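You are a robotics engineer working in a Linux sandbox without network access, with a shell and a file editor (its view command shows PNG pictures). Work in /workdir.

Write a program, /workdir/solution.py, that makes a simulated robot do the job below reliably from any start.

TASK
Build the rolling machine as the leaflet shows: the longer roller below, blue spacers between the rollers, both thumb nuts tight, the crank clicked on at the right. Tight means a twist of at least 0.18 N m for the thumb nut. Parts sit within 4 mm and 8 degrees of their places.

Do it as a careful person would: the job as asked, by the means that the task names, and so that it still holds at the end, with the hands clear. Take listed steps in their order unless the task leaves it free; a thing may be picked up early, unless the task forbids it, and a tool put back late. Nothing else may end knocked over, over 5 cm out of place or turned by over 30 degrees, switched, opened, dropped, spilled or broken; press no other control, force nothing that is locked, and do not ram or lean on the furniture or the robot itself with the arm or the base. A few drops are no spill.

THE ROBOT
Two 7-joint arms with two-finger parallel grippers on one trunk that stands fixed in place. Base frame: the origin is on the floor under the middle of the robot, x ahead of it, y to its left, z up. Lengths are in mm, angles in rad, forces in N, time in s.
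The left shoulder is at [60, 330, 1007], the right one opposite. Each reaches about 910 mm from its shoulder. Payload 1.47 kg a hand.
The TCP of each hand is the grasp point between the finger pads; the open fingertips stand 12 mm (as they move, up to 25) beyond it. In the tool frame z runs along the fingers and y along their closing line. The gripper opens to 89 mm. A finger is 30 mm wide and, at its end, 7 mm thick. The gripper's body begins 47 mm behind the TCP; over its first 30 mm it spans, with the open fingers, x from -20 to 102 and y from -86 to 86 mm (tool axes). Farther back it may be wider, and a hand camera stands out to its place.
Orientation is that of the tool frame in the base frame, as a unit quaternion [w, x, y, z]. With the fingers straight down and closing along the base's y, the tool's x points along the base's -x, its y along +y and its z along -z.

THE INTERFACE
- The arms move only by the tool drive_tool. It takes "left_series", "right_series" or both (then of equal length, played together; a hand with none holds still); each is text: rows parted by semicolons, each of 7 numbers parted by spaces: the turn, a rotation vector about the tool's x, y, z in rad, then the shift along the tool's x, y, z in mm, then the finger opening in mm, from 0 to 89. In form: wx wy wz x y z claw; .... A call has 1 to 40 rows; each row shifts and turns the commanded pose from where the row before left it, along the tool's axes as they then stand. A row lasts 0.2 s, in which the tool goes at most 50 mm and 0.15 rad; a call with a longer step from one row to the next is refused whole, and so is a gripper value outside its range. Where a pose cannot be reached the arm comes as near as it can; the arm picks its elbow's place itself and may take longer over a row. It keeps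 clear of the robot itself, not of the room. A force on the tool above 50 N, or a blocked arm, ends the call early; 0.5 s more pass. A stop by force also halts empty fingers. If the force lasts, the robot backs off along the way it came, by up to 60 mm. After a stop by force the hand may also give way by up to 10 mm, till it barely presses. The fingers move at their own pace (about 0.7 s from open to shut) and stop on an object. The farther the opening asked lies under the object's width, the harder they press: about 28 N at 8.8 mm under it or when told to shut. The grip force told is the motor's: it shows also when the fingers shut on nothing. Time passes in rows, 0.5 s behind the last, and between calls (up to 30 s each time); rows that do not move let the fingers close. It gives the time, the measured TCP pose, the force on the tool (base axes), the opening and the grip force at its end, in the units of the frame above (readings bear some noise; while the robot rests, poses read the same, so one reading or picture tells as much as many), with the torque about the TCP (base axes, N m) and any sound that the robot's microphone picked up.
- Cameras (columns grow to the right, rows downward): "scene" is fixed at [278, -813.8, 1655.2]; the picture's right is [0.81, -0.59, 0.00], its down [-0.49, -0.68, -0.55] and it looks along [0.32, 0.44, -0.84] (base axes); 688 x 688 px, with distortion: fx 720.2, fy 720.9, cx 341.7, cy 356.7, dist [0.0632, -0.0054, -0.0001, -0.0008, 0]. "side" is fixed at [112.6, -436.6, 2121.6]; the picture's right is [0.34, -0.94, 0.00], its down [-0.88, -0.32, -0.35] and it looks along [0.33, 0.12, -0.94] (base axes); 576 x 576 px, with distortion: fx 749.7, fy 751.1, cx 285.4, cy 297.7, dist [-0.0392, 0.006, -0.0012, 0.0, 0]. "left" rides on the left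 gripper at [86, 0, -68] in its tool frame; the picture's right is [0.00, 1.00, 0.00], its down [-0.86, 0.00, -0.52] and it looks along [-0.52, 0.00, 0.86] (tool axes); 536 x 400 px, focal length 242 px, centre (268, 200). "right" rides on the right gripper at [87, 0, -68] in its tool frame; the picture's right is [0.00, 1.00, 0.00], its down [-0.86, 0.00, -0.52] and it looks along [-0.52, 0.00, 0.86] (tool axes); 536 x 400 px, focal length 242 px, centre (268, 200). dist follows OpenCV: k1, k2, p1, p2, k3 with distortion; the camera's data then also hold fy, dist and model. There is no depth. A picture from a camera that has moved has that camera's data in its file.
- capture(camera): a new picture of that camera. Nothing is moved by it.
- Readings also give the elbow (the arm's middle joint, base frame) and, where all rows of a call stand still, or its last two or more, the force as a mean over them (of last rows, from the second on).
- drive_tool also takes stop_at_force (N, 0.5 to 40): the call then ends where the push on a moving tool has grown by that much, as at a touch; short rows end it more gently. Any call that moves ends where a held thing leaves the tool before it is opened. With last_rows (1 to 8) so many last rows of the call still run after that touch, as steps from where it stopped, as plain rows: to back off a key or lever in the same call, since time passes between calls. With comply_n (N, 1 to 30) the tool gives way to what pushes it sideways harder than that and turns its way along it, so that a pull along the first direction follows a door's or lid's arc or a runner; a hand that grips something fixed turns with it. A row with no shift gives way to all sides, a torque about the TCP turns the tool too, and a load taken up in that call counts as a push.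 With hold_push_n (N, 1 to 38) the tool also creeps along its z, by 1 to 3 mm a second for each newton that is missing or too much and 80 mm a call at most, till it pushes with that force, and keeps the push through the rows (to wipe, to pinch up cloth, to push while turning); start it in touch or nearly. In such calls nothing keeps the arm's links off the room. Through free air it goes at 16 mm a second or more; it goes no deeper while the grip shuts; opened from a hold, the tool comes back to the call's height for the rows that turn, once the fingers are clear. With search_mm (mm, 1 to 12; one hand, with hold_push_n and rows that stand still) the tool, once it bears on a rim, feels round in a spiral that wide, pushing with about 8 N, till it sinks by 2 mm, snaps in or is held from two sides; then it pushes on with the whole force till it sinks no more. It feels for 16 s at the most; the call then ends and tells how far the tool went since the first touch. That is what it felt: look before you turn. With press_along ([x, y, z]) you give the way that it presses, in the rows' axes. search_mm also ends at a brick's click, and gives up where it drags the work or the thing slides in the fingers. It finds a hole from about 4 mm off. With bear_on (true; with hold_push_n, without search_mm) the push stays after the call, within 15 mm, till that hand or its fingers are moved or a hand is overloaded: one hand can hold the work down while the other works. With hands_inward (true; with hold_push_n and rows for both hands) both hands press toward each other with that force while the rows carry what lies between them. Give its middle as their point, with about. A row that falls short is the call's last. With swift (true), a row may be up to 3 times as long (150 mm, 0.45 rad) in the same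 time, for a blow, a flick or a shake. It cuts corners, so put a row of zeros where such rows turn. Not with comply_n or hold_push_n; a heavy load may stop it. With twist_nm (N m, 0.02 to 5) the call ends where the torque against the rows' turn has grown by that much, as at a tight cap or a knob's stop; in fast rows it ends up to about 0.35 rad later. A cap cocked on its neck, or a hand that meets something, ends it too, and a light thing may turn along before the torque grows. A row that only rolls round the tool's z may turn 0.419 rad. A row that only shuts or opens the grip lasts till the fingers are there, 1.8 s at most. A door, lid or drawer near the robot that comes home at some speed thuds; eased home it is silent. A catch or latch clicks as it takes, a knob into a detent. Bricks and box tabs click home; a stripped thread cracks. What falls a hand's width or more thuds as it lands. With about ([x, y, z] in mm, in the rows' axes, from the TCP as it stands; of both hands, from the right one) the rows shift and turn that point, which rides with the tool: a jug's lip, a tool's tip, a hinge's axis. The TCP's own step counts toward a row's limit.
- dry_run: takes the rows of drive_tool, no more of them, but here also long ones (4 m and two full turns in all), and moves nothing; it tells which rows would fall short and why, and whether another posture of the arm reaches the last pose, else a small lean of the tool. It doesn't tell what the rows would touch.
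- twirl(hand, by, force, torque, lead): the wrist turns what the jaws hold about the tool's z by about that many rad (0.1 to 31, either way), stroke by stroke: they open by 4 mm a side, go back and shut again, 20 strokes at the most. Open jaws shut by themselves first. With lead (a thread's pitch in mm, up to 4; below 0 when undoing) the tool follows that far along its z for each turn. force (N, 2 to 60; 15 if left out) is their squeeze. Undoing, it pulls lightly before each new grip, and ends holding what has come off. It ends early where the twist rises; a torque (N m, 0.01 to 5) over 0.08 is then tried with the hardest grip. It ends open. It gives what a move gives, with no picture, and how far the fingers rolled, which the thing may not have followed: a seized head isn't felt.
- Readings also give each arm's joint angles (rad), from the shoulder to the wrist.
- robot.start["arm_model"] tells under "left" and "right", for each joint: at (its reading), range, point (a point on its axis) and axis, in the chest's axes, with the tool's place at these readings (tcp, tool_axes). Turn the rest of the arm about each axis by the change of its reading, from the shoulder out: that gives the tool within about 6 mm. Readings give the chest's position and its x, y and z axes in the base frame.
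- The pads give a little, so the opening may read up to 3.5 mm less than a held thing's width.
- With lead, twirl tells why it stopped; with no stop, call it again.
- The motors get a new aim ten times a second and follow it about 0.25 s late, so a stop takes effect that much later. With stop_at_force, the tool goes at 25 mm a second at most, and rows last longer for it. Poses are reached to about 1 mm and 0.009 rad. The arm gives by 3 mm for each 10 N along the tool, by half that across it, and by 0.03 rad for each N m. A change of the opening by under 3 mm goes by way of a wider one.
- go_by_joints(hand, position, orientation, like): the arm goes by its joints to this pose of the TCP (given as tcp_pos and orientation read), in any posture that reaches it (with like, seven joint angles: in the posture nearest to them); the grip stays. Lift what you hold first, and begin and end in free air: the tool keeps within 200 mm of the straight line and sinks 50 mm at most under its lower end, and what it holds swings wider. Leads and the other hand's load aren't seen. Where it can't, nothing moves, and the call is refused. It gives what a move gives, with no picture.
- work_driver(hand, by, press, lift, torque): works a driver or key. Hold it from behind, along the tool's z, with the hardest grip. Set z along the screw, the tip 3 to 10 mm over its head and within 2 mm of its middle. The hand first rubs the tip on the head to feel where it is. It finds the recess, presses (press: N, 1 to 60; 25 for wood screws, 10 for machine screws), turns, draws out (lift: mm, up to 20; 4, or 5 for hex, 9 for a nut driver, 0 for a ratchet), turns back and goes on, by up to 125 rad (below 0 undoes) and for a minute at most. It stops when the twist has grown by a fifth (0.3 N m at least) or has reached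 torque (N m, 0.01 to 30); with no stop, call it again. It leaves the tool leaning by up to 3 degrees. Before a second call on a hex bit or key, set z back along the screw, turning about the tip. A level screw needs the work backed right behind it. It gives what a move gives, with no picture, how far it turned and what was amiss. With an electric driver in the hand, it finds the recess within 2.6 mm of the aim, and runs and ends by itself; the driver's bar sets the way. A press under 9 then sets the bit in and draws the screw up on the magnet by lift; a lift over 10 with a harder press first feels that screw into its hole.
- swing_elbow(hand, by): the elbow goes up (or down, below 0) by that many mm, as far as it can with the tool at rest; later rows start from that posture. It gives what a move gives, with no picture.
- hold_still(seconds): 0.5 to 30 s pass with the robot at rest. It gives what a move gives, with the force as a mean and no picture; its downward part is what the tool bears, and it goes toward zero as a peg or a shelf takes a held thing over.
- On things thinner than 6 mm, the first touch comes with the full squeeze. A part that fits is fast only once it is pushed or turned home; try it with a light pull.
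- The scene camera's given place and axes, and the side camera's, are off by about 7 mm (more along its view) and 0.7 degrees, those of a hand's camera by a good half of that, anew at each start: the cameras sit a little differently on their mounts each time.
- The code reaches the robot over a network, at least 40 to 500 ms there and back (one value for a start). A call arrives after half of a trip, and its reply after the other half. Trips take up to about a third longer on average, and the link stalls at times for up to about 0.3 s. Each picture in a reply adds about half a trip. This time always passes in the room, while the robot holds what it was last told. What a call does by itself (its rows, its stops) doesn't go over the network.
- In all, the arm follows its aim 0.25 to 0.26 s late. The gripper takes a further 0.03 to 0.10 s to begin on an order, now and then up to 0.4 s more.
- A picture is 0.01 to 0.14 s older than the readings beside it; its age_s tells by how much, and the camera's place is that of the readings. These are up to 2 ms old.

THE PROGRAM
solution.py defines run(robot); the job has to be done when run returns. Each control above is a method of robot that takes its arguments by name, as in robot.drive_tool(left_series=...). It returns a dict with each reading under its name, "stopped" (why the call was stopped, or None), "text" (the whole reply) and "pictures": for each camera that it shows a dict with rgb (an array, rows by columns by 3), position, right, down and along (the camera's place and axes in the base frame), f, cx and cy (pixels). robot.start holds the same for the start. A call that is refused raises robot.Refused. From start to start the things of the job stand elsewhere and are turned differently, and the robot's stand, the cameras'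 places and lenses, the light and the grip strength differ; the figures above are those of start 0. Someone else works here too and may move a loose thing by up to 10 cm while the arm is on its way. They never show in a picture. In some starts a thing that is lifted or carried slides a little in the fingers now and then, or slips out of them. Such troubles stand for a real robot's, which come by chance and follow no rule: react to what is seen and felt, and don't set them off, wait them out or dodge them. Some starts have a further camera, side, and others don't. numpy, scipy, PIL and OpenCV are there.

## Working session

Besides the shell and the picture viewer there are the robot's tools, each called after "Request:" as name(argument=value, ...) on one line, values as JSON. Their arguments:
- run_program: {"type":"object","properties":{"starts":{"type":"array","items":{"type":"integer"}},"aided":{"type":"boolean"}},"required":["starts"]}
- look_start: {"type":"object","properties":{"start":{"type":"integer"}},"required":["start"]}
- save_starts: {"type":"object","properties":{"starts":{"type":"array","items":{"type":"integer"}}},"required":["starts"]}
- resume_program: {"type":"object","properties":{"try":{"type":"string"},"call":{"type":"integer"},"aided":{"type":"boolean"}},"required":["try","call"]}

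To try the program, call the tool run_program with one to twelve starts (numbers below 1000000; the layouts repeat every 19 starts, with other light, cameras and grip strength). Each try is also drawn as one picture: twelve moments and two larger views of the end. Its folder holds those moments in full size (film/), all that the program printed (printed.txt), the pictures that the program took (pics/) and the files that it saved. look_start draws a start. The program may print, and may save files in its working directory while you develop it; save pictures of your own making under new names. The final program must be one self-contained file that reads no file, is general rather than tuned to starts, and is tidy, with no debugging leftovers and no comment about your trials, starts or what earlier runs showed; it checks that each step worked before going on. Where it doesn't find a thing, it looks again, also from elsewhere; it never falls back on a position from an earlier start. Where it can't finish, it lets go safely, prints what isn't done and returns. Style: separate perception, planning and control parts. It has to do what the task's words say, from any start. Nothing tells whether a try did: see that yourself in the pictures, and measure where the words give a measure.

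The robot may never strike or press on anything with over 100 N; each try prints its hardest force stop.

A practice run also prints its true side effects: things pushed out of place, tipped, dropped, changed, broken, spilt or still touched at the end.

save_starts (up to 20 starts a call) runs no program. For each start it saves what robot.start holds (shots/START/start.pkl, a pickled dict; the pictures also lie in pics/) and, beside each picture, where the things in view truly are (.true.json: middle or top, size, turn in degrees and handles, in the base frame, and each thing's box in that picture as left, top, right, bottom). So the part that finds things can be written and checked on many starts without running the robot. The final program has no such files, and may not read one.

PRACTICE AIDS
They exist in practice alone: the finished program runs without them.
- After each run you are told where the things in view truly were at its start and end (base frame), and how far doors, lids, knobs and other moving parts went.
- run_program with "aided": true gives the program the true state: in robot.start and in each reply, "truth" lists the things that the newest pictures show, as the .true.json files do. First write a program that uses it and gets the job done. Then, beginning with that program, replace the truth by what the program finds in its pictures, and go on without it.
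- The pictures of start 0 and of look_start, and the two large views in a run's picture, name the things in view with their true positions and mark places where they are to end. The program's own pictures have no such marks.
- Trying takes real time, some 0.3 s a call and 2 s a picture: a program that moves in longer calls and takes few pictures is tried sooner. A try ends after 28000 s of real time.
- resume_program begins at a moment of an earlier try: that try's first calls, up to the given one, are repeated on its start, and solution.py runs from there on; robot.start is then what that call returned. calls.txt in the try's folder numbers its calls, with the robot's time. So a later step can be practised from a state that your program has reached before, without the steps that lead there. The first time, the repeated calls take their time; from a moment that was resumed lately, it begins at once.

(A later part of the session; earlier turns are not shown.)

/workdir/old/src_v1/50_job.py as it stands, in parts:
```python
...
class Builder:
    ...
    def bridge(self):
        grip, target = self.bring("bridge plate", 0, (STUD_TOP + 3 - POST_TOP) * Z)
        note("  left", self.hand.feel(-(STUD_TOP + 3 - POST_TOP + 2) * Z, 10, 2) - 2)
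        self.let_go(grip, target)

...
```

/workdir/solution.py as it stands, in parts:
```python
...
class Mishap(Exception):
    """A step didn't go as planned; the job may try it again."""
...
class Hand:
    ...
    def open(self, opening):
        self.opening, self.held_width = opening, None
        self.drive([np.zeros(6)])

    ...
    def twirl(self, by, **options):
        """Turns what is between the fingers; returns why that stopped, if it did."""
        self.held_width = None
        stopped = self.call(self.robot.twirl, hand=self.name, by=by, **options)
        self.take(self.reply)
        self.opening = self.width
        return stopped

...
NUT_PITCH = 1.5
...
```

Request:
resume_program(try="028_start109", call=314, aided=true)

```text
start 109: the program crashed; ended at 1012 s after 143 calls; force stops 0; side effects: roller nut1 is still touched; picture: runs/034_start109/film.png
truly, at the start (base frame, mm): drive roller middle [486.0, -83.0, 762.0], turned 173.0 degrees; plain roller middle [556.0, -83.0, 762.0], turned 173.0 degrees; bridge plate middle [635.0, -93.0, 764.0], turned -97.0 degrees; feed plate middle [729.0, -105.0, 768.0], turned -97.0 degrees; gap spacer middle [520.0, -440.0, 747.0], turned -9.0 degrees; pressure block middle [699.0, -354.0, 749.0], turned -162.0 degrees; gap spacer middle [459.0, -574.0, 747.0], turned -126.0 degrees; pressure block middle [516.0, -370.0, 749.0], turned 178.0 degrees; crank middle [690.0, -454.0, 761.0], turned -83.0 degrees; thumb nut middle [475.0, -497.0, 747.0], turned -111.0 degrees; thumb nut middle [552.0, -532.0, 747.0], turned 30.0 degrees
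truly, at the end (base frame, mm): drive roller middle [610.0, -310.0, 810.0], turned -180.0 degrees; plain roller middle [609.0, -300.0, 840.0], turned 0.0 degrees; bridge plate middle [610.0, -301.0, 871.0], turned -90.0 degrees; feed plate middle [729.0, -105.0, 768.0], turned -97.0 degrees; gap spacer middle [610.0, -383.0, 825.0], turned 90.0 degrees; pressure block middle [610.0, -383.0, 856.0], turned -90.0 degrees; gap spacer middle [610.0, -217.0, 825.0], turned -90.0 degrees; pressure block middle [610.0, -217.0, 856.0], turned -91.0 degrees; crank middle [690.0, -454.0, 761.0], turned -83.0 degrees; thumb nut middle [629.0, -217.0, 882.0], turned 134.0 degrees; thumb nut middle [591.0, -383.0, 882.0], turned -148.0 degrees; parts rack middle [617.0, -91.0, 750.0], turned -97.0 degrees; leaflet middle [916.0, -263.0, 873.0], turned -87.0 degrees; roof spot middle [410.0, 275.0, 746.0], turned -90.0 degrees; roof spot middle [410.0, 215.0, 746.0], turned -90.0 degrees; roof spot middle [470.0, 275.0, 746.0], turned -90.0 degrees
['stopped', 'text', 'time', 'right_tcp_pos', 'right_orientation', 'right_contact_force', 'right_mean force', 'right_torque', 'right_gripper_width', 'right_gripper_force', 'right_joint angles', 'right_elbow', 'chest position', 'chest axes', 'truth', 'pictures']
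3 s holds [-0.02, 0.02, -0.03, -0.03, -0.01, -0.02]
undone [-94.0] None [589.6, -383.5, 902.7] 41.2
gripped 27.1 28.0 [1.2, -1.3, -0.7] [-0.03 -0.03 -0.03  0.02  0.03  0.  ] [-94.0]
0 [-99.0] [0.04 0.   0.   0.02 0.02 0.02] 0.017 [3.1, -2.0, 0.1] 27.1 None
1 [-103.0] [ 0.07  0.06  0.02 -0.01  0.04  0.07] 0.042 [3.7, 0.0, 0.4] 27.1 None
2 [-108.0] [ 0.08 -0.03  0.05 -0.01  0.01  0.01] 0.018 [3.2, -1.0, 0.6] 27.1 None
3 [-113.0] [ 0.09  0.    0.    0.02 -0.01 -0.01] 0.015 [4.7, -1.1, -0.1] 27.1 None
4 [-117.0] [ 0.09  0.03 -0.06  0.   -0.01  0.06] 0.018 [1.2, -1.5, 0.1] 27.1 None
5 [-122.0] [ 0.15  0.09  0.02  0.04 -0.01  0.02] 0.052 [4.0, -0.2, -0.4] 27.1 None
6 [-126.0] [ 0.06  0.05  0.    0.01  0.   -0.03] 0.015 [1.8, 0.4, -1.3] 27.1 None
7 [-131.0] [0.21 0.05 0.06 0.14 0.03 0.  ] 0.082 [0.8, 1.1, -1.8] 27.1 None
8 [-135.0] [ 0.22  0.07  0.    0.05 -0.01  0.01] 0.057 [3.7, -0.5, -0.8] 27.1 None
9 [-139.0] [0.07 0.19 0.09 0.05 0.03 0.21] 0.107 [0.2, -0.3, 0.2] 27.1 None
10 [-143.0] [ 0.33  0.21  0.07  0.08 -0.06  0.15] 0.13 [-0.7, -1.3, 0.3] 27.1 None
11 [-146.0] [0.32 0.07 0.02 0.14 0.02 0.  ] 0.095 [-0.1, 1.5, -0.1] 27.1 None
12 [-147.0] [0.35 0.15 0.18 0.08 0.01 0.07] 0.14 [0.0, 1.9, 0.5] 27.5 None
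13 [-148.0] [ 0.33  0.21 -0.03  0.17 -0.06  0.1 ] 0.12 [-0.5, 4.8, 0.3] 28.1 None
14 [-148.0] [ 0.2   0.04  0.    0.2   0.13 -0.1 ] 0.078 [0.2, 4.2, 0.8] 28.1 None
15 [-148.0] [ 0.2   0.01 -0.1  -0.19 -0.13  0.16] -0.008 [2.8, 3.5, 0.3] 28.1 None
16 [-148.0] [ 0.1  -0.06  0.11 -0.14  0.04 -0.08] -0.005 [1.7, 2.9, -0.2] 27.5 None
17 [-148.0] [ 0.19  0.06  0.18  0.2  -0.01 -0.02] 0.1 [-0.5, 3.1, 0.3] 27.2 None
probe only
```

```bash
cd /workdir; cp old/solution_final_028.py solution.py; for d in runs/027_* runs/028_* runs/031_*; do echo "$d: $(grep twirl $d/calls.txt | awk '{printf "%s(%s) ", $1, $2}')"; done
```

```text
runs/027_start100: 239(501.9) 240(561.7) 241(595.0) 265(696.5) 266(756.5) 267(789.7) 
runs/027_start101: 259(464.1) 260(524.1) 261(556.3) 286(651.3) 287(710.7) 288(754.5) 
runs/027_start102: 275(540.2) 276(599.6) 277(623.5) 303(731.4) 304(791.0) 305(823.4) 
runs/027_start103: 238(399.9) 239(459.3) 240(492.2) 265(585.1) 266(644.3) 267(677.3) 
runs/027_start104: 276(553.2) 277(640.6) 278(663.1) 302(761.0) 303(830.1) 304(849.6) 
runs/027_start105: 234(401.5) 235(460.8) 236(494.1) 259(589.3) 260(658.4) 261(679.4) 
runs/028_start106: 237(401.2) 238(460.4) 239(493.7) 264(585.5) 265(644.6) 266(687.8) 
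runs/028_start107: 254(467.9) 255(537.6) 256(559.4) 282(658.7) 283(728.5) 284(749.0) 
runs/028_start108: 288(575.8) 289(645.4) 290(667.3) 313(763.8) 314(834.0) 315(856.4) 
runs/028_start109: 278(499.2) 279(568.7) 280(592.4) 302(688.6) 303(747.9) 304(799.8) 314(833.6) 
runs/028_start110: 240(402.6) 241(471.1) 242(490.7) 268(583.4) 269(642.8) 270(676.1) 
runs/028_start111: 235(408.8) 236(468.1) 237(532.3) 262(627.2) 263(686.6) 264(718.9) 
runs/031_start112: 254(428.9) 255(488.1) 256(521.3) 280(613.4) 281(672.9) 282(706.1) 
runs/031_start113: 307(526.8) 308(586.9) 309(619.6) 334(711.6) 335(770.9) 336(804.0) 
runs/031_start114: 237(407.4) 238(466.8) 239(499.5) 262(591.8) 263(651.1) 264(684.2) 
runs/031_start115: 239(436.8) 240(497.3) 241(530.6) 264(624.6) 265(693.6) 266(725.7) 
runs/031_start116: 305(595.8) 306(665.7) 307(687.6) 332(785.8) 333(845.3) 334(878.4) 
runs/031_start117: 250(421.8) 251(491.5) 252(512.0) 274(602.1) 275(661.4) 276(685.5) 
runs/031_start118: 285(538.7) 286(598.2) 287(631.0) 311(726.9) 312(786.0) 313(818.3) 
```

```bash
cd /workdir; cat > dev/p_nut3.py <<'EOF'
import numpy as np
def run(robot):
    s = robot.start
    def yaw():
        r = robot.capture(camera="right")
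        p = np.array(s["right_tcp_pos"])
        return [(t["yaw"], t["centre"][2]) for t in r.get("truth", []) if t["name"] == "thumb nut"
                and np.linalg.norm(np.array(t["centre"][:2]) - p[:2]) < 20]
    print("as left", yaw(), s["right_tcp_pos"], s["fingers rolled"], s["strokes"], s["stopped"])
    for by, torque in ((0.6, 0.34), (0.6, 0.34), (3, 1.0), (3, 1.0)):
        r = robot.twirl(hand="right", by=by, lead=1.5, torque=torque)
        print(by, torque, yaw(), r["fingers rolled"], r["strokes"], r["right_tcp_pos"], r["stopped"], r.get("heard"))
    r = robot.drive_tool(right_series="0 0 0 0 0 0 0")
    print("grip", r["right_gripper_force"])
    robot.drive_tool(right_series="0 0 0 0 0 0 41")
    r = robot.twirl(hand="right", by=-1.1, lead=-1.5, force=60)
    print("undone", yaw())
    robot.drive_tool(right_series="0 0 0 0 0 0 0")
    out = []
    for i in range(20):
        r = robot.drive_tool(right_series="0 0 0.03 0 0 0 0; 0 0 0.03 0 0 0 0")
        out.append((yaw()[0][0], r["right_torque"][2]))
    print(out)
    raise SystemExit("probe only")
EOF
cp dev/p_nut3.py solution.py
```

```text
(no output)
```

Request:
resume_program(try="028_start106", call=266, aided=true)

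```text
start 106: the program crashed; ended at 786 s after 54 calls; force stops 0; side effects: roller nut0 is still touched; picture: runs/035_start106/film.png
truly, at the start (base frame, mm): drive roller middle [371.0, -117.0, 762.0], turned -171.0 degrees; plain roller middle [439.0, -97.0, 762.0], turned -171.0 degrees; bridge plate middle [517.0, -84.0, 764.0], turned -81.0 degrees; feed plate middle [611.0, -70.0, 768.0], turned -81.0 degrees; gap spacer middle [402.0, -410.0, 747.0], turned -54.0 degrees; pressure block middle [573.0, -463.0, 749.0], turned -115.0 degrees; gap spacer middle [307.0, -444.0, 747.0], turned -114.0 degrees; pressure block middle [291.0, -239.0, 749.0], turned -175.0 degrees; crank middle [512.0, -523.0, 761.0], turned -83.0 degrees; thumb nut middle [383.0, -515.0, 747.0], turned -41.0 degrees; thumb nut middle [510.0, -630.0, 747.0], turned 153.0 degrees; chimney middle [455.0, 148.0, 771.0], turned -90.0 degrees
truly, at the end (base frame, mm): drive roller middle [510.0, -309.0, 810.0], turned 180.0 degrees; plain roller middle [509.0, -299.0, 840.0], turned 0.0 degrees; bridge plate middle [510.0, -300.0, 871.0], turned -90.0 degrees; feed plate middle [611.0, -70.0, 768.0], turned -81.0 degrees; gap spacer middle [510.0, -217.0, 825.0], turned 90.0 degrees; pressure block middle [510.0, -383.0, 856.0], turned -90.0 degrees; gap spacer middle [510.0, -383.0, 825.0], turned -90.0 degrees; pressure block middle [510.0, -217.0, 856.0], turned 90.0 degrees; crank middle [512.0, -523.0, 761.0], turned -83.0 degrees; thumb nut middle [491.0, -383.0, 882.0], turned 152.0 degrees; thumb nut middle [529.0, -217.0, 882.0], turned 150.0 degrees; parts rack middle [500.0, -87.0, 750.0], turned -81.0 degrees; leaflet middle [810.0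, -264.0, 873.0], turned -95.0 degrees; door panel middle [465.0, 279.0, 776.0], turned -90.0 degrees; roof spot middle [310.0, 275.0, 746.0], turned -90.0 degrees; roof spot middle [370.0, 275.0, 746.0], turned -90.0 degrees
as left [(154.0, 882.0)] [491.0, -382.7, 903.2] 6.772 5 the twist at the wrist rose to the torque asked for
0.6 0.34 [(153.0, 882.0)] 0.017 2 [491.1, -382.8, 903.2] the twist at the wrist rose to the torque asked for None
0.6 0.34 [(152.0, 882.0)] 0.593 2 [490.9, -383.0, 903.0] None None
3 1.0 [(151.0, 882.0)] 3.002 3 [490.8, -382.8, 902.5] None None
3 1.0 [(150.0, 882.0)] 3.002 3 [491.1, -383.3, 902.1] None None
grip 24.0
undone [(-168.0, 882.0)]
[(-172.0, 0.04), (-175.0, 0.02), (-178.0, 0.12), (179.0, 0.07), (175.0, 0.13), (173.0, 0.15), (169.0, 0.1), (167.0, 0.15), (164.0, 0.09), (161.0, 0.23), (158.0, 0.25), (156.0, 0.33), (153.0, 0.27), (153.0, 0.26), (152.0, 0.25), (152.0, 0.2), (152.0, 0.19), (152.0, 0.13), (152.0, 0.08), (152.0, 0.07)]
probe only
```

Request:
resume_program(try="031_start115", call=266, aided=true)

```text
start 115: the program crashed; ended at 828 s after 54 calls; force stops 0; side effects: roller nut0 is still touched; picture: runs/036_start115/film.png
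truly, at the start (base frame, mm): drive roller middle [503.0, -32.0, 762.0], turned 171.0 degrees; plain roller middle [573.0, -34.0, 762.0], turned 171.0 degrees; bridge plate middle [651.0, -47.0, 764.0], turned -99.0 degrees; feed plate middle [745.0, -62.0, 768.0], turned -99.0 degrees; gap spacer middle [462.0, -512.0, 747.0], turned -121.0 degrees; pressure block middle [526.0, -431.0, 749.0], turned 23.0 degrees; gap spacer middle [407.0, -522.0, 747.0], turned -120.0 degrees; pressure block middle [765.0, -356.0, 749.0], turned -143.0 degrees; crank middle [614.0, -555.0, 761.0], turned 139.0 degrees; thumb nut middle [539.0, -478.0, 747.0], turned -73.0 degrees; thumb nut middle [538.0, -602.0, 747.0], turned -175.0 degrees; chimney middle [555.0, 148.0, 771.0], turned -90.0 degrees; roof spot middle [470.0, 155.0, 746.0], turned -90.0 degrees; parts rack middle [634.0, -44.0, 750.0], turned -99.0 degrees; roof spot middle [410.0, 155.0, 746.0], turned -90.0 degrees; window panel middle [565.0, 179.0, 767.0], turned -90.0 degrees
truly, at the end (base frame, mm): drive roller middle [610.0, -311.0, 810.0], turned -180.0 degrees; plain roller middle [609.0, -300.0, 840.0], turned 0.0 degrees; bridge plate middle [611.0, -300.0, 871.0], turned -90.0 degrees; feed plate middle [745.0, -62.0, 768.0], turned -99.0 degrees; gap spacer middle [610.0, -383.0, 825.0], turned -89.0 degrees; pressure block middle [610.0, -383.0, 856.0], turned 90.0 degrees; gap spacer middle [610.0, -217.0, 825.0], turned -92.0 degrees; pressure block middle [610.0, -217.0, 856.0], turned -90.0 degrees; crank middle [614.0, -555.0, 761.0], turned 139.0 degrees; thumb nut middle [591.0, -383.0, 882.0], turned 107.0 degrees; thumb nut middle [629.0, -217.0, 882.0], turned -175.0 degrees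; leaflet middle [907.0, -402.0, 873.0], turned -87.0 degrees; parts rack middle [634.0, -44.0, 750.0], turned -99.0 degrees; roof spot middle [410.0, 275.0, 746.0], turned -90.0 degrees; roof spot middle [410.0, 215.0, 746.0], turned -90.0 degrees; roof spot middle [470.0, 275.0, 746.0], turned -90.0 degrees
as left [(116.0, 882.0)] [591.2, -383.5, 903.5] 3.211 4 the twist at the wrist rose to the torque asked for
0.6 0.34 [(114.0, 882.0)] 0.017 2 [590.9, -383.3, 903.5] the twist at the wrist rose to the torque asked for None
0.6 0.34 [(112.0, 882.0)] 0.593 2 [590.6, -383.3, 903.1] None None
3 1.0 [(110.0, 882.0)] 3.002 3 [591.0, -383.7, 903.0] None None
3 1.0 [(109.0, 882.0)] 3.002 2 [591.6, -383.1, 903.5] None None
grip 22.0
undone [(110.0, 882.0)]
[(110.0, 0.21), (109.0, 0.17), (109.0, 0.04), (109.0, 0.04), (109.0, 0.24), (109.0, 0.36), (109.0, 0.3), (108.0, 0.31), (108.0, 0.22), (108.0, 0.17), (108.0, 0.11), (108.0, 0.08), (108.0, 0.02), (108.0, 0.18), (108.0, 0.33), (107.0, 0.32), (107.0, 0.24), (107.0, 0.22), (107.0, 0.18), (107.0, 0.17)]
probe only
```

Request:
resume_program(try="028_start107", call=256, aided=true)

```text
start 107: the program crashed; ended at 671 s after 54 calls; force stops 0; side effects: roller nut0 is still touched; picture: runs/037_start107/film.png
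truly, at the start (base frame, mm): drive roller middle [460.0, -108.0, 762.0], turned 180.0 degrees; plain roller middle [531.0, -99.0, 762.0], turned 180.0 degrees; bridge plate middle [610.0, -100.0, 764.0], turned -90.0 degrees; feed plate middle [705.0, -100.0, 768.0], turned -90.0 degrees; gap spacer middle [408.0, -463.0, 747.0], turned -95.0 degrees; pressure block middle [390.0, -319.0, 749.0], turned -146.0 degrees; gap spacer middle [429.0, -510.0, 747.0], turned -99.0 degrees; pressure block middle [726.0, -252.0, 749.0], turned -67.0 degrees; crank middle [688.0, -555.0, 761.0], turned -72.0 degrees; thumb nut middle [387.0, -635.0, 747.0], turned -18.0 degrees; thumb nut middle [509.0, -632.0, 747.0], turned -98.0 degrees; chimney middle [505.0, 148.0, 771.0], turned -90.0 degrees; roof spot middle [360.0, 155.0, 746.0], turned -90.0 degrees; roof spot middle [420.0, 155.0, 746.0], turned -90.0 degrees; parts rack middle [592.0, -99.0, 750.0], turned -90.0 degrees; window panel middle [515.0, 179.0, 767.0], turned -90.0 degrees
truly, at the end (base frame, mm): drive roller middle [560.0, -310.0, 810.0], turned -180.0 degrees; plain roller middle [559.0, -300.0, 840.0], turned 0.0 degrees; bridge plate middle [560.0, -299.0, 871.0], turned -90.0 degrees; feed plate middle [706.0, -100.0, 768.0], turned -90.0 degrees; gap spacer middle [560.0, -383.0, 825.0], turned -89.0 degrees; pressure block middle [560.0, -383.0, 856.0], turned -90.0 degrees; gap spacer middle [560.0, -217.0, 825.0], turned -90.0 degrees; pressure block middle [560.0, -217.0, 856.0], turned 90.0 degrees; crank middle [688.0, -555.0, 761.0], turned -72.0 degrees; thumb nut middle [579.0, -217.0, 882.0], turned -28.0 degrees; thumb nut middle [509.0, -632.0, 747.0], turned -98.0 degrees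; parts rack middle [593.0, -99.0, 750.0], turned -90.0 degrees; leaflet middle [882.0, -309.0, 873.0], turned -90.0 degrees; roof spot middle [360.0, 275.0, 746.0], turned -90.0 degrees; roof spot middle [360.0, 215.0, 746.0], turned -90.0 degrees; roof spot middle [420.0, 275.0, 746.0], turned -90.0 degrees
as left [(-27.0, 882.0)] [579.5, -217.3, 903.3] 1.1 3 the twist at the wrist rose to the torque asked for
0.6 0.34 [(-27.0, 882.0)] 0.0 2 [579.5, -217.4, 903.4] the twist at the wrist rose to the torque asked for None
0.6 0.34 [(-28.0, 882.0)] 0.593 2 [579.2, -217.2, 903.5] None None
3 1.0 [(-30.0, 882.0)] 3.002 2 [579.0, -217.4, 903.3] None None
3 1.0 [(-32.0, 882.0)] 3.002 3 [579.3, -216.9, 903.5] None None
grip 27.4
undone [(-17.0, 882.0)]
[(-18.0, 0.23), (-18.0, 0.29), (-21.0, 0.35), (-23.0, 0.43), (-24.0, 0.43), (-25.0, 0.39), (-25.0, 0.26), (-25.0, 0.23), (-25.0, 0.22), (-26.0, 0.17), (-26.0, 0.07), (-26.0, 0.13), (-26.0, 0.3), (-26.0, 0.42), (-27.0, 0.4), (-27.0, 0.28), (-28.0, 0.25), (-28.0, 0.25), (-28.0, 0.16), (-28.0, 0.21)]
probe only
```

```bash
cd /workdir; cp old/solution_final_028.py solution.py
```

```text
(no output)
```

```bash
cd /workdir; f=$(grep -l "NUT_TORQUES = " src/*.py); echo $f; python3 - "$f" <<'EOF'
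import sys
p = sys.argv[1]
s = open(p).read()
a = """a weak grip may slip before the first\n"""
assert s.count(a) == 1
s = s.replace(a, a + "FIRM_TORQUE = 0.34                                      # N m, for a last short stroke, as a jolt may end one early\n")
b = """            raise Mishap("it doesn't get tight")\n"""
assert s.count(b) == 1
s = s.replace(b, b + "        hand.twirl(0.6, lead=NUT_PITCH, torque=FIRM_TORQUE)\n")
c = "Turns the nut till the torque is there, with the nut down on the bridge."
assert s.count(c) == 1
s = s.replace(c, "Turns the nut till the torque is there, with the nut down on the bridge, and firms it up.")
open(p, "w").write(s)
EOF
python3 dev/final.py; diff old/solution_final_028.py solution.py; sed -n 1,480p solution.py
```

```text
src/50_job.py
1898 lines; longest 120 ; over 120: 0 ; note 0
1674a1675
> FIRM_TORQUE = 0.34                                      # N m, for a last short stroke, as a jolt may end one early
1767c1768
<         """Turns the nut till the torque is there, with the nut down on the bridge."""
---
>         """Turns the nut till the torque is there, with the nut down on the bridge, and firms it up."""
1774a1776
>         hand.twirl(0.6, lead=NUT_PITCH, torque=FIRM_TORQUE)
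"""Builds the rolling machine of the leaflet with the right arm.

The file has five parts: geometry (poses and the shapes of the kit), perception
(fitting those shapes to pictures), planning (grips that are in reach and clear),
control (guarded moves) and the job (the leaflet's steps, each with its check).
Lengths are in mm; angles are in degrees unless a name or comment says rad.
"""
import functools
import itertools
from dataclasses import dataclass, field, replace

import cv2
import numpy as np
from scipy.spatial import ConvexHull, KDTree
from scipy.spatial.transform import Rotation, Slerp
from scipy.stats import theilslopes

# =============================================================================
# Geometry
# =============================================================================
X, Y, Z = np.eye(3)


def turn(axis, degrees):
    return Rotation.from_rotvec(np.radians(degrees) * np.asarray(axis, float)).as_matrix()


def pose(position=(0, 0, 0), rotation=None):
    matrix = np.eye(4)
    matrix[:3, 3] = position
    if rotation is not None:
        matrix[:3, :3] = rotation
    return matrix


def inverse(matrix):
    return pose(-matrix[:3, :3].T @ matrix[:3, 3], matrix[:3, :3].T)


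def apply(matrix, points):
    return np.asarray(points, float) @ matrix[:3, :3].T + matrix[:3, 3]


def shifted(matrix, shift):
    """The pose, moved along the axes that it is given in."""
    return pose(shift) @ matrix


def nudged(matrix, step):
    """The pose, moved along and turned (rad) about its own axes."""
    return matrix @ pose(step[:3], Rotation.from_rotvec(step[3:6]).as_matrix())


def rotation_vector(matrix):
    return Rotation.from_matrix(matrix[:3, :3]).as_rotvec()


def difference(a, b):
    """Distance and angle between two poses."""
    return np.linalg.norm(a[:3, 3] - b[:3, 3]), np.degrees(np.linalg.norm(rotation_vector(inverse(a) @ b)))


def heading(vector):
    return np.degrees(np.arctan2(vector[1], vector[0]))


def hand_axes(side, tilt=0.0):
    """Fingers down with the camera towards heading `side`; a positive tilt lifts the camera."""
    return turn(Z, side) @ turn(Y, -tilt) @ np.diag([1.0, -1.0, -1.0])


def box(low, high, bevel=0.0):
    low, high = np.array(low, float), np.array(high, float)
    signs = np.array(list(itertools.product((-1, 1), repeat=3)))
    half = np.abs(high - low) / 2
    insets = bevel * (1 - np.eye(3)) if bevel else [0]
    return np.concatenate([(low + high) / 2 + signs * (half - inset) for inset in insets])


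def rod(axis, radius, start, end, bevel=0.6, at=(0, 0, 0)):
    """A cylinder along axis number `axis`."""
    angles = np.linspace(0, 2 * np.pi, 36, endpoint=False)
    rings = ((radius - bevel, start), (radius, start + bevel), (radius, end - bevel), (radius - bevel, end))
    points = [np.c_[r * np.cos(angles), r * np.sin(angles), np.full(len(angles), a)] for r, a in rings]
    return np.roll(np.concatenate(points), axis + 1, axis=1) + at


def placed(shape, matrix):
    """A shape is a list of convex solids, each given by its corners."""
    return [apply(matrix, solid) for solid in shape]


# The frame's axes: x away from the robot, y along the rollers to the left, z up from the table.
POST_Y, POST_TOP, STUD_X, STUD_TOP = 83.2, 125.3, 19.5, 147.0
PIN_X, PIN_TOP, LEDGE_TOP = -53.0, 91.0, 77.0
LOWER_AXIS, UPPER_AXIS, BRIDGE_SEAT = 70.0, 100.0, 126.5
STUB_ROOT, STUB_END = 98.0, 112.0
LEFT, RIGHT = 1, -1


def frame_shape():
    solids = [box((-60, -100, 0), (54.8, 100, 7), 0.5)]
    for y in (POST_Y, -POST_Y):
        solids.append(box((-25.9, y - 7, 0), (25.9, y + 7, 61), 0.5))
        solids.append(box((-72, y - 5, 65.7), (-24, y + 5, LEDGE_TOP), 0.5))
        solids += [box((s * 8.6, y - 7, 0), (s * 25.9, y + 7, POST_TOP), 0.6) for s in (-1, 1)]
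    return solids


def slider_shape(height):
    return [box((-7.9, -6.9, 0), (7.9, 6.9, height), 0.8), box((-11.9, -2.3, 0), (11.9, 2.3, height), 0.8)]


FRAME = frame_shape()
STUDS = [rod(2, 3, POST_TOP, STUD_TOP, at=(s * STUD_X, s * POST_Y, 0)) for s in (LEFT, RIGHT)]
PINS = [rod(2, 3, LEDGE_TOP, PIN_TOP, at=(PIN_X, s * POST_Y, 0)) for s in (LEFT, RIGHT)]
ROLLER_BODY = rod(1, 14, -75, 75, 1.0)
CRANK_THROW = 44.0
KNOB = rod(2, 8.8, 6, 42, 2.7, at=(CRANK_THROW, 0, 0))
HEIGHTS = {"spacer": 14, "pressure block": 18, "thumb nut": 14}
SHAPES = {
    "drive roller": [ROLLER_BODY, rod(1, 8, -STUB_ROOT, 93, 1.0), rod(1, 5, -STUB_END, 0, 1.0)],
    "plain roller": [ROLLER_BODY, rod(1, 8, -93, 93, 1.0)],
    "bridge plate": [box((-28, -95, 0), (28, 95, 8), 0.3)],
    "feed plate": [box((-23, -95, 0), (23, 95, 4), 0.3),
                   *(box((-23, s * 63.5, 0), (23, s * 69.5, 16), 0.5) for s in (-1, 1))],
    "spacer": slider_shape(HEIGHTS["spacer"]),
    "pressure block": slider_shape(HEIGHTS["pressure block"]),
    "thumb nut": [rod(2, 13.7, 4, HEIGHTS["thumb nut"], 0.8), rod(2, 7, 0, 5, 0.5)],
    "crank": [rod(2, 11, 0, 18, 1.0), box((0, -6.7, 0), (CRANK_THROW + 6.5, 6.7, 6), 0.5), KNOB],
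}

LONG_PARTS = ("drive roller", "plain roller", "bridge plate", "feed plate")
SLIDERS = ("spacer", "pressure block")


def seat(kind, end):
    """The part's place in the frame's axes; `end` tells the post, where there are two of a kind."""
    if kind == "crank":
        return pose((0, -STUB_ROOT, LOWER_AXIS), np.array([-Z, X, -Y]).T)
    return pose({"drive roller": (0, 0, LOWER_AXIS), "plain roller": (0, 0, UPPER_AXIS),
                 "spacer": (0, end * POST_Y, LOWER_AXIS + 8), "pressure block": (0, end * POST_Y, UPPER_AXIS + 8),
                 "bridge plate": (0, 0, BRIDGE_SEAT), "thumb nut": (end * STUD_X, end * POST_Y, BRIDGE_SEAT + 8),
                 "feed plate": (PIN_X, 0, LEDGE_TOP)}[kind])


def symmetries(kind):
    """Turns about its z that leave the part as it was."""
    turns = {"drive roller": [0], "crank": [0], "thumb nut": range(0, 360, 30)}.get(kind, (0, 180))
    return [pose(rotation=turn(Z, angle)) for angle in turns]


@functools.cache
def lies(kind):
    """The ways in which a small part can rest on the level z = 0, upright first, with the headings that differ."""
    if kind in SLIDERS:
        ways = [(rotation, range(0, 180, 15)) for rotation in (np.eye(3), turn(X, 90), turn(Y, 90))]
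    elif kind == "thumb nut":
        ways = [(np.eye(3), [0]), (turn(X, 180), [0]), (turn(X, 90), range(0, 360, 15))]
    else:
        on_a_side = [turn(X, s * 90) @ turn(Z, -s * 3) for s in (-1, 1)]
        ways = [(rotation, range(0, 360, 12)) for rotation in (np.eye(3), *on_a_side, turn(Y, -154))]
    return [(resting(kind, rotation), yaws) for rotation, yaws in ways]


def resting(kind, rotation):
    """The pose in which the part, turned like this, rests on the level z = 0 over the origin."""
    corners = np.concatenate(SHAPES[kind]) @ rotation.T
    middle = (corners.min(axis=0) + corners.max(axis=0)) / 2
    return pose((-middle[0], -middle[1], -corners[:, 2].min()), rotation)


def surface_points(solids, spacing):
    """Points spread over the faces of the solids."""
    points = list(solids)
    for solid in solids:
        for a, b, c in solid[ConvexHull(solid).simplices]:
            steps = int(max(np.linalg.norm(b - a), np.linalg.norm(c - a), np.linalg.norm(c - b)) / spacing) + 1
            u, v = np.array([(i, j) for i in range(steps + 1) for j in range(steps + 1 - i)]).T / steps
            points.append(a + np.outer(u, b - a) + np.outer(v, c - a))
    points = np.concatenate(points)
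    return points[np.unique(np.round(points / (0.6 * spacing)), axis=0, return_index=True)[1]]


@functools.cache
def shape_points(kind):
    return surface_points(FRAME + STUDS + PINS if kind == "frame" else SHAPES[kind], 4.0)


PALM = [np.r_[box((-24, -54, -54), (24, 54, -56)), box((-40, -54, -138), (40, 54, -140))],
        box((-46, -56, -260), (46, 56, -140)), box((-56, -20, -124), (0, 20, -80))]
CAMERA_BODY = np.r_[box((70, -20, -108), (118, 20, -60)), box((35, -8, -135), (45, 8, -115))]
CAMERA_IN_TOOL = np.array([87.0, 0.0, -68.0])
OPEN = 89.0


def link_angle(opening):
    """The fingers swing on 55 mm links; this is the links' angle (rad) to the closing line."""
    return np.arccos((opening / 2 - 9) / 55)


def fingertip(opening):
    """How far the fingertips stand beyond the TCP."""
    return 55 * np.sin(link_angle(opening)) - 30


def gripper_shape(opening):
    """The two fingers and their links, in tool axes."""
    tip, y, lever = fingertip(opening), opening / 2, link_angle(opening) - 0.54
    knuckle = (35 + 57 * np.cos(lever), 57 * np.sin(lever) - 91)
    outer_link = [(y + 20, tip - 44), (y + 36, tip - 60), knuckle, (35, -91), (y + 5, tip - 55)]
    finger = [box((-15.5, y, tip - 45), (15.5, y + 7, tip)), box((-11, y + 4, tip - 48), (11, y + 13, tip - 10)),
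              np.r_[box((-16, y + 3, tip - 54), (16, y + 20, tip - 37)), box((-16, 8, -92), (16, 35, -80))],
              np.array([(x, *corner) for corner in outer_link for x in (-10, 10)])]
    return finger + [solid * (1, -1, 1) for solid in finger]


# =============================================================================
# Perception
# =============================================================================
def chroma(colours):
    """Log red/green and log blue/green: these don't change with brightness."""
    logs = np.log(colours + 5.0)
    return np.stack([logs[..., 0] - logs[..., 1], logs[..., 2] - logs[..., 1]], axis=-1)


def ramp(value, zero, one):
    return np.clip((value - zero) / (one - zero), 0, 1)


@dataclass
class Lens:
    """What is learnt of the hand camera: its offset on the mount, and the table's hue in it."""
    mount: np.ndarray = field(default_factory=lambda: np.zeros(6))
    table_hue: np.ndarray = field(default_factory=lambda: np.zeros(2))


TABLE_GUESS = 740.0
KIT_ENDS = 320      # this far left of the frame; the small things beyond the rack belong to another kit
SLID = 2.2      # a held part that is seen this far from where it was gripped has slid
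STUB_CORE = rod(1, 3.5, -STUB_END + 2, -STUB_ROOT + 1)
PALM_IN_VIEW = box((30, -50, -75), (45, 50, -53))
MATERIALS = {"frame": "red", "bridge plate": "red", "spacer": "blue", "pressure block": "brass", "crank": "grey",
             "thumb nut": "black", "drive roller": "grey", "plain roller": "grey", "feed plate": "grey"}

LEAST_SUPPORT = {"red": 0.3, "blue": 0.2, "brass": 0.22, "grey": 0.27, "black": 0.35}


class View:
    """One picture of the hand camera, with the tool's pose and what the hand hides in it."""

    def __init__(self, picture, tool, opening, lens):
        self.image = picture["rgb"].astype(np.float32)
        self.size = np.array(self.image.shape[1::-1])
        u, _, v = np.linalg.svd(np.array([picture["right"], picture["down"], picture["along"]], float).T)
        self.given = pose(picture["position"], u @ v)
        self.focal = picture["f"]
        self.centre = np.array([picture["cx"], picture["cy"]]) - 0.5
        self.tool, self.lens = tool, lens
        self.hand = placed([*gripper_shape(opening), PALM_IN_VIEW], tool)
        self._smooth = cv2.GaussianBlur(self.image, (0, 0), 0.8)
        self._maps = {}
        on_table = self.likeness("table") > 0.5
        self.table_light = np.median(self._smooth[on_table, 1]) if np.count_nonzero(on_table) > 2000 else 120.0

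    @property
    def camera(self):
        return nudged(self.given, self.lens.mount)

    def project(self, points, camera=None):
        local = apply(inverse(self.camera if camera is None else camera), points)
        return local[..., :2] / np.maximum(local[..., 2:], 4.0) * self.focal + self.centre

    def on_level(self, pixel, z):
        """The point at height z that the pixel shows."""
        camera = self.camera
        ray = camera[:3, :3] @ np.append((np.asarray(pixel) - self.centre) / self.focal, 1)
        return camera[:3, 3] + ray * (z - camera[2, 3]) / min(ray[2], -1e-3)

    def scale_at(self, point):
        """Pixels per mm."""
        return self.focal / max(apply(inverse(self.camera), point)[2], 20.0)

    def shows(self, point, margin=0):
        pixel = self.project(point)
        ahead = apply(inverse(self.camera), point)[2] > 20
        return ahead and np.all(pixel > margin) and np.all(pixel < self.size - 1 - margin)

    def silhouette(self, solids, grow=0):
        mask = np.zeros(self.image.shape[:2], np.uint8)
        for solid in solids:
            hull = cv2.convexHull(self.project(solid).astype(np.float32))
            cv2.fillConvexPoly(mask, np.int32(np.round(hull * 8)), 1, shift=3)
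        if grow:
            mask = cv2.dilate(mask, cv2.getStructuringElement(cv2.MORPH_ELLIPSE, (2 * grow + 1,) * 2))
        return mask > 0

    def likeness_of(self, colours, material):
        """From 0 to 1: how much the colours look like the material."""
        hue = chroma(colours) - self.lens.table_hue
        red, blue, light = hue[..., 0], hue[..., 1], colours[..., 1]
        if material == "table":
            return ramp(np.abs(red), 0.09, 0.04) * ramp(np.abs(blue), 0.14, 0.07) * ramp(light, 25, 45)
        if material == "red":
            return ramp(red + 1.2 * np.minimum(blue, 0), 0.2, 0.5) * ramp(red, 0.3, 0.6)
        if material == "blue":
            return ramp(blue - red, 0.15, 0.55)
        if material == "brass":
            glaring, mirroring_red = ramp(light, 205, 230), ramp(-blue, 0.5, 0.7) * ramp(red, 0.5, 0.7)
            return np.maximum.reduce([ramp(-blue - 1.1 * np.abs(red), 0.04, 0.25), glaring, mirroring_red])
        light = light / self.table_light
        neutral = ramp(red + 0.5 * blue, 0.04, 0.12) * ramp(red, -0.05, 0.03)
        if material == "black":
            neutral = neutral * ramp(light, 0.95, 0.7)
        return np.maximum(neutral, ramp(light, 0.5, 0.33)) * ramp(np.abs(red - blue), 0.6, 0.35)

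    def likeness(self, material):
        if material not in self._maps:
            self._maps[material] = self.likeness_of(self._smooth, material).astype(np.float32)
        return self._maps[material]


def learn_table_hue(image):
    """The table is the greenest of the large, lit areas."""
    colours = cv2.GaussianBlur(np.float32(image), (0, 0), 2).reshape(-1, 3)
    hues = chroma(colours[colours[:, 1] > np.percentile(colours[:, 1], 45)])
    return np.median(hues[hues[:, 0] < np.percentile(hues[:, 0], 55)], axis=0)


def outline(view, solids, covers=(), spacing=2.5):
    """Points on the outline of the solids, with their pixels and outward normals in the picture."""
    camera = view.camera
    hulls = []
    for solid in [*solids, *covers]:
        pixels = view.project(solid, camera)
        order = cv2.convexHull(pixels.astype(np.float32), returnPoints=False).ravel()
        sides = np.roll(pixels[order], -1, axis=0) - pixels[order]
        lengths = np.maximum(np.linalg.norm(sides, axis=1), 1e-9)
        hulls.append((solid[order], pixels[order], lengths, np.c_[sides[:, 1], -sides[:, 0]] / lengths[:, None]))
    found = []
    for number, (corners, _, lengths, normals) in enumerate(hulls[:len(solids)]):
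        depths = apply(inverse(camera), corners)[:, 2]
        if depths.min() < 15:
            continue
        run = np.r_[0, np.cumsum(lengths)]
        stations = np.arange(spacing / 2, run[-1], spacing)
        side = np.searchsorted(run, stations) - 1
        after = (side + 1) % len(corners)
        share = (stations - run[side]) / lengths[side]
        share = share / depths[after] / (share / depths[after] + (1 - share) / depths[side])
        points = corners[side] + (corners[after] - corners[side]) * share[:, None]
        pixels, normals = view.project(points, camera), normals[side]
        keep = np.all((pixels > 4) & (pixels < view.size - 5), axis=1)
        for other, (_, starts, _, faces) in enumerate(hulls):
            if other != number:
                margin = -0.3 if other < len(solids) else 2.0
                limits = (starts * faces).sum(axis=1)
                keep &= (pixels @ faces.T - limits).max(axis=1) > margin
                keep &= ((pixels + 2.5 * normals) @ faces.T - limits).max(axis=1) > 0.5
        found.append((points[keep], pixels[keep], normals[keep]))
    return [np.concatenate(column) for column in zip(*found)] if found else [np.zeros((0, n)) for n in (3, 2, 2)]


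def find_edges(view, pixels, normals, reach, material):
    """Where the material ends along each normal (px from the given pixel), and how clearly (0 to 1)."""
    steps = np.arange(-reach - 3, reach + 3.01, 0.5)
    grid = (pixels[:, None] + normals[:, None] * steps[None, :, None]).astype(np.float32)
    colours = cv2.remap(view.image, grid[..., 0], grid[..., 1], cv2.INTER_LINEAR, borderMode=cv2.BORDER_REPLICATE)
    windows = np.lib.stride_tricks.sliding_window_view(colours, 13, axis=1)
    inner, outer = windows[..., 1:4].mean(axis=-1), windows[..., 9:12].mean(axis=-1)
    clarity = view.likeness_of(inner, material) - view.likeness_of(outer, material)
    dimmer = ramp((outer[..., 1] + 5) / (inner[..., 1] + 5), 1.1, 1.4) * view.likeness_of(outer, "table")
    clarity = np.maximum(clarity, dimmer)
    contrast = np.linalg.norm(windows[..., 4:6].mean(axis=-1) - windows[..., 7:9].mean(axis=-1), axis=-1)
    merit = clarity * np.sqrt(contrast / (inner + outer + 10).mean(axis=-1)) / (1 + 0.5 * (steps[6:-6] / reach) ** 2)
    rows, best = np.arange(len(pixels)), merit.argmax(axis=1)
    inner, outer, window = inner[rows, best], outer[rows, best], windows[rows, best]
    change = inner - outer
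    share = np.einsum("nck,nc->nk", window - outer[..., None], change) / ((change ** 2).sum(axis=1)[:, None] + 1e-6)
    return steps[best + 6] + np.clip((share[:, 2:11].sum(axis=1) - 4.5) * 0.5, -1.5, 1.5), clarity[rows, best]


def robust_solve(residuals, start, prior, spread, softness, rounds=3):
    """Gauss-Newton with Cauchy weights; the unknowns are held to `prior` within `spread`."""
    free = np.flatnonzero(spread)
    x = start.copy()
    for _ in range(rounds):
        values = residuals(x)
        slopes = np.array([(residuals(x + 1e-3 * spread * np.eye(len(x))[k]) - values) * 1e3 for k in free]).T
        weights = 1 / (1 + (values / softness) ** 2)
        normal = slopes.T @ (slopes * weights[:, None]) + np.eye(len(free))
        pull = slopes.T @ (weights * values) + (x - prior)[free] / spread[free]
        x[free] -= spread[free] * np.linalg.solve(normal, pull)
    return x


@dataclass
class Fit:
    pose: np.ndarray
    support: float      # the share of the visible outline that was found in the pictures
    points: int         # how many outline points were visible


def fit_outline(views, shape, material, guess, spread, reach, covers=(), calibrate=False, bleed=0.0):
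    """Moves the shape from `guess` till its outline lies on the edges in the views.

    `spread` tells how far it may be off along (mm) and about (degrees) its own axes, `reach` how far (mm)
    edges are sought, `bleed` by how much (px) blur may make it look larger or smaller all round.
    With `calibrate` the camera's place on its mount is fitted as well.
    """
    lens = views[0].lens
    spread = np.r_[spread[:3], np.radians(spread[3:]), [5, 5, 8, 0.01, 0.01, 0.01] if calibrate else np.zeros(6), bleed]
    x, prior = np.r_[np.zeros(6), lens.mount, 0], np.zeros(13)
    support, visible = 0.0, 0
    for stage in (reach, reach, reach / 2, reach / 4, 0, 0):
        current = nudged(guess, x)
        seen, visible = [], 0
        for view in views:
            points, pixels, normals = outline(view, placed(shape, current), [*view.hand, *covers])
            visible += len(points)
            if len(points):
                pixel_reach = np.ceil(max(2.0, stage * view.scale_at(current[:3, 3])))
                offsets, clarity = find_edges(view, pixels, normals, pixel_reach, material)
                good = clarity > 0.3
                edges = pixels + normals * offsets[:, None]
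                seen.append((view, apply(inverse(current), points[good]), edges[good], normals[good], pixel_reach))
        if sum(len(entry[1]) for entry in seen) < 8:
            return Fit(guess, 0.0, visible)

        def residuals(values):
            moved = nudged(guess, values)
            return np.concatenate([((view.project(apply(moved, local), nudged(view.given, values[6:])) - edges)
                                    * normals).sum(axis=1) for view, local, edges, normals, _ in seen]) + values[12]

        x = robust_solve(residuals, x, prior, spread, max(entry[4] for entry in seen) / 4)
        lens.mount = x[6:12].copy()
        support = np.count_nonzero(np.abs(residuals(x)) < 1.0) / visible
    return Fit(nudged(guess, x), support, visible)


def likeness_within(views, solids, material, covers=()):
    """The mean likeness of what the views show where the solids would be; None if they show too little."""
    values = [view.likeness(material)[view.silhouette(solids) & ~view.silhouette([*view.hand, *covers], 2)]
              for view in views if view.shows(np.concatenate(solids).mean(axis=0))]
    values = np.concatenate(values) if values else []
    return float(np.mean(values)) if len(values) >= 12 else None


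class TopMap:
    """A rectangle of the table on which the views are laid out, as seen from above."""
    CELL = 2.0

    def __init__(self, low, high):
        self.origin = np.array(low[:2], float)
        self.cells = tuple(int(n) for n in (np.array(high[:2]) - self.origin) / self.CELL)

    def points(self, z):
        flat = self.origin + np.moveaxis(np.indices(self.cells), 0, -1) * self.CELL
        return np.dstack([flat, np.full(self.cells, z)])

    def cell(self, points):
        cells = np.clip(np.int32((np.asarray(points)[..., :2] - self.origin) / self.CELL), 0, np.array(self.cells) - 1)
        return cells[..., 0], cells[..., 1]

    def layers(self, views, material, z, covers=()):
        """Each view's likeness to the material at height z, NaN where it doesn't show the cell."""
        points = self.points(z)
        layers = []
        for view in views:
            values = np.where(view.silhouette([*view.hand, *covers], 4), np.nan, view.likeness(material))
            pixels = view.project(points).astype(np.float32)
            layers.append(cv2.remap(values, pixels[..., 0], pixels[..., 1], cv2.INTER_LINEAR, borderValue=np.nan))
        return np.array(layers)

    def agreed(self, views, material, z, covers=()):
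        """High where the views that show a cell agree on the material."""
        layers = self.layers(views, material, z, covers)
        mean = np.nansum(layers, axis=0) / np.maximum(np.isfinite(layers).sum(axis=0), 1)
        return np.float32(mean + np.nan_to_num(np.fmin.reduce(layers))) / 2
```

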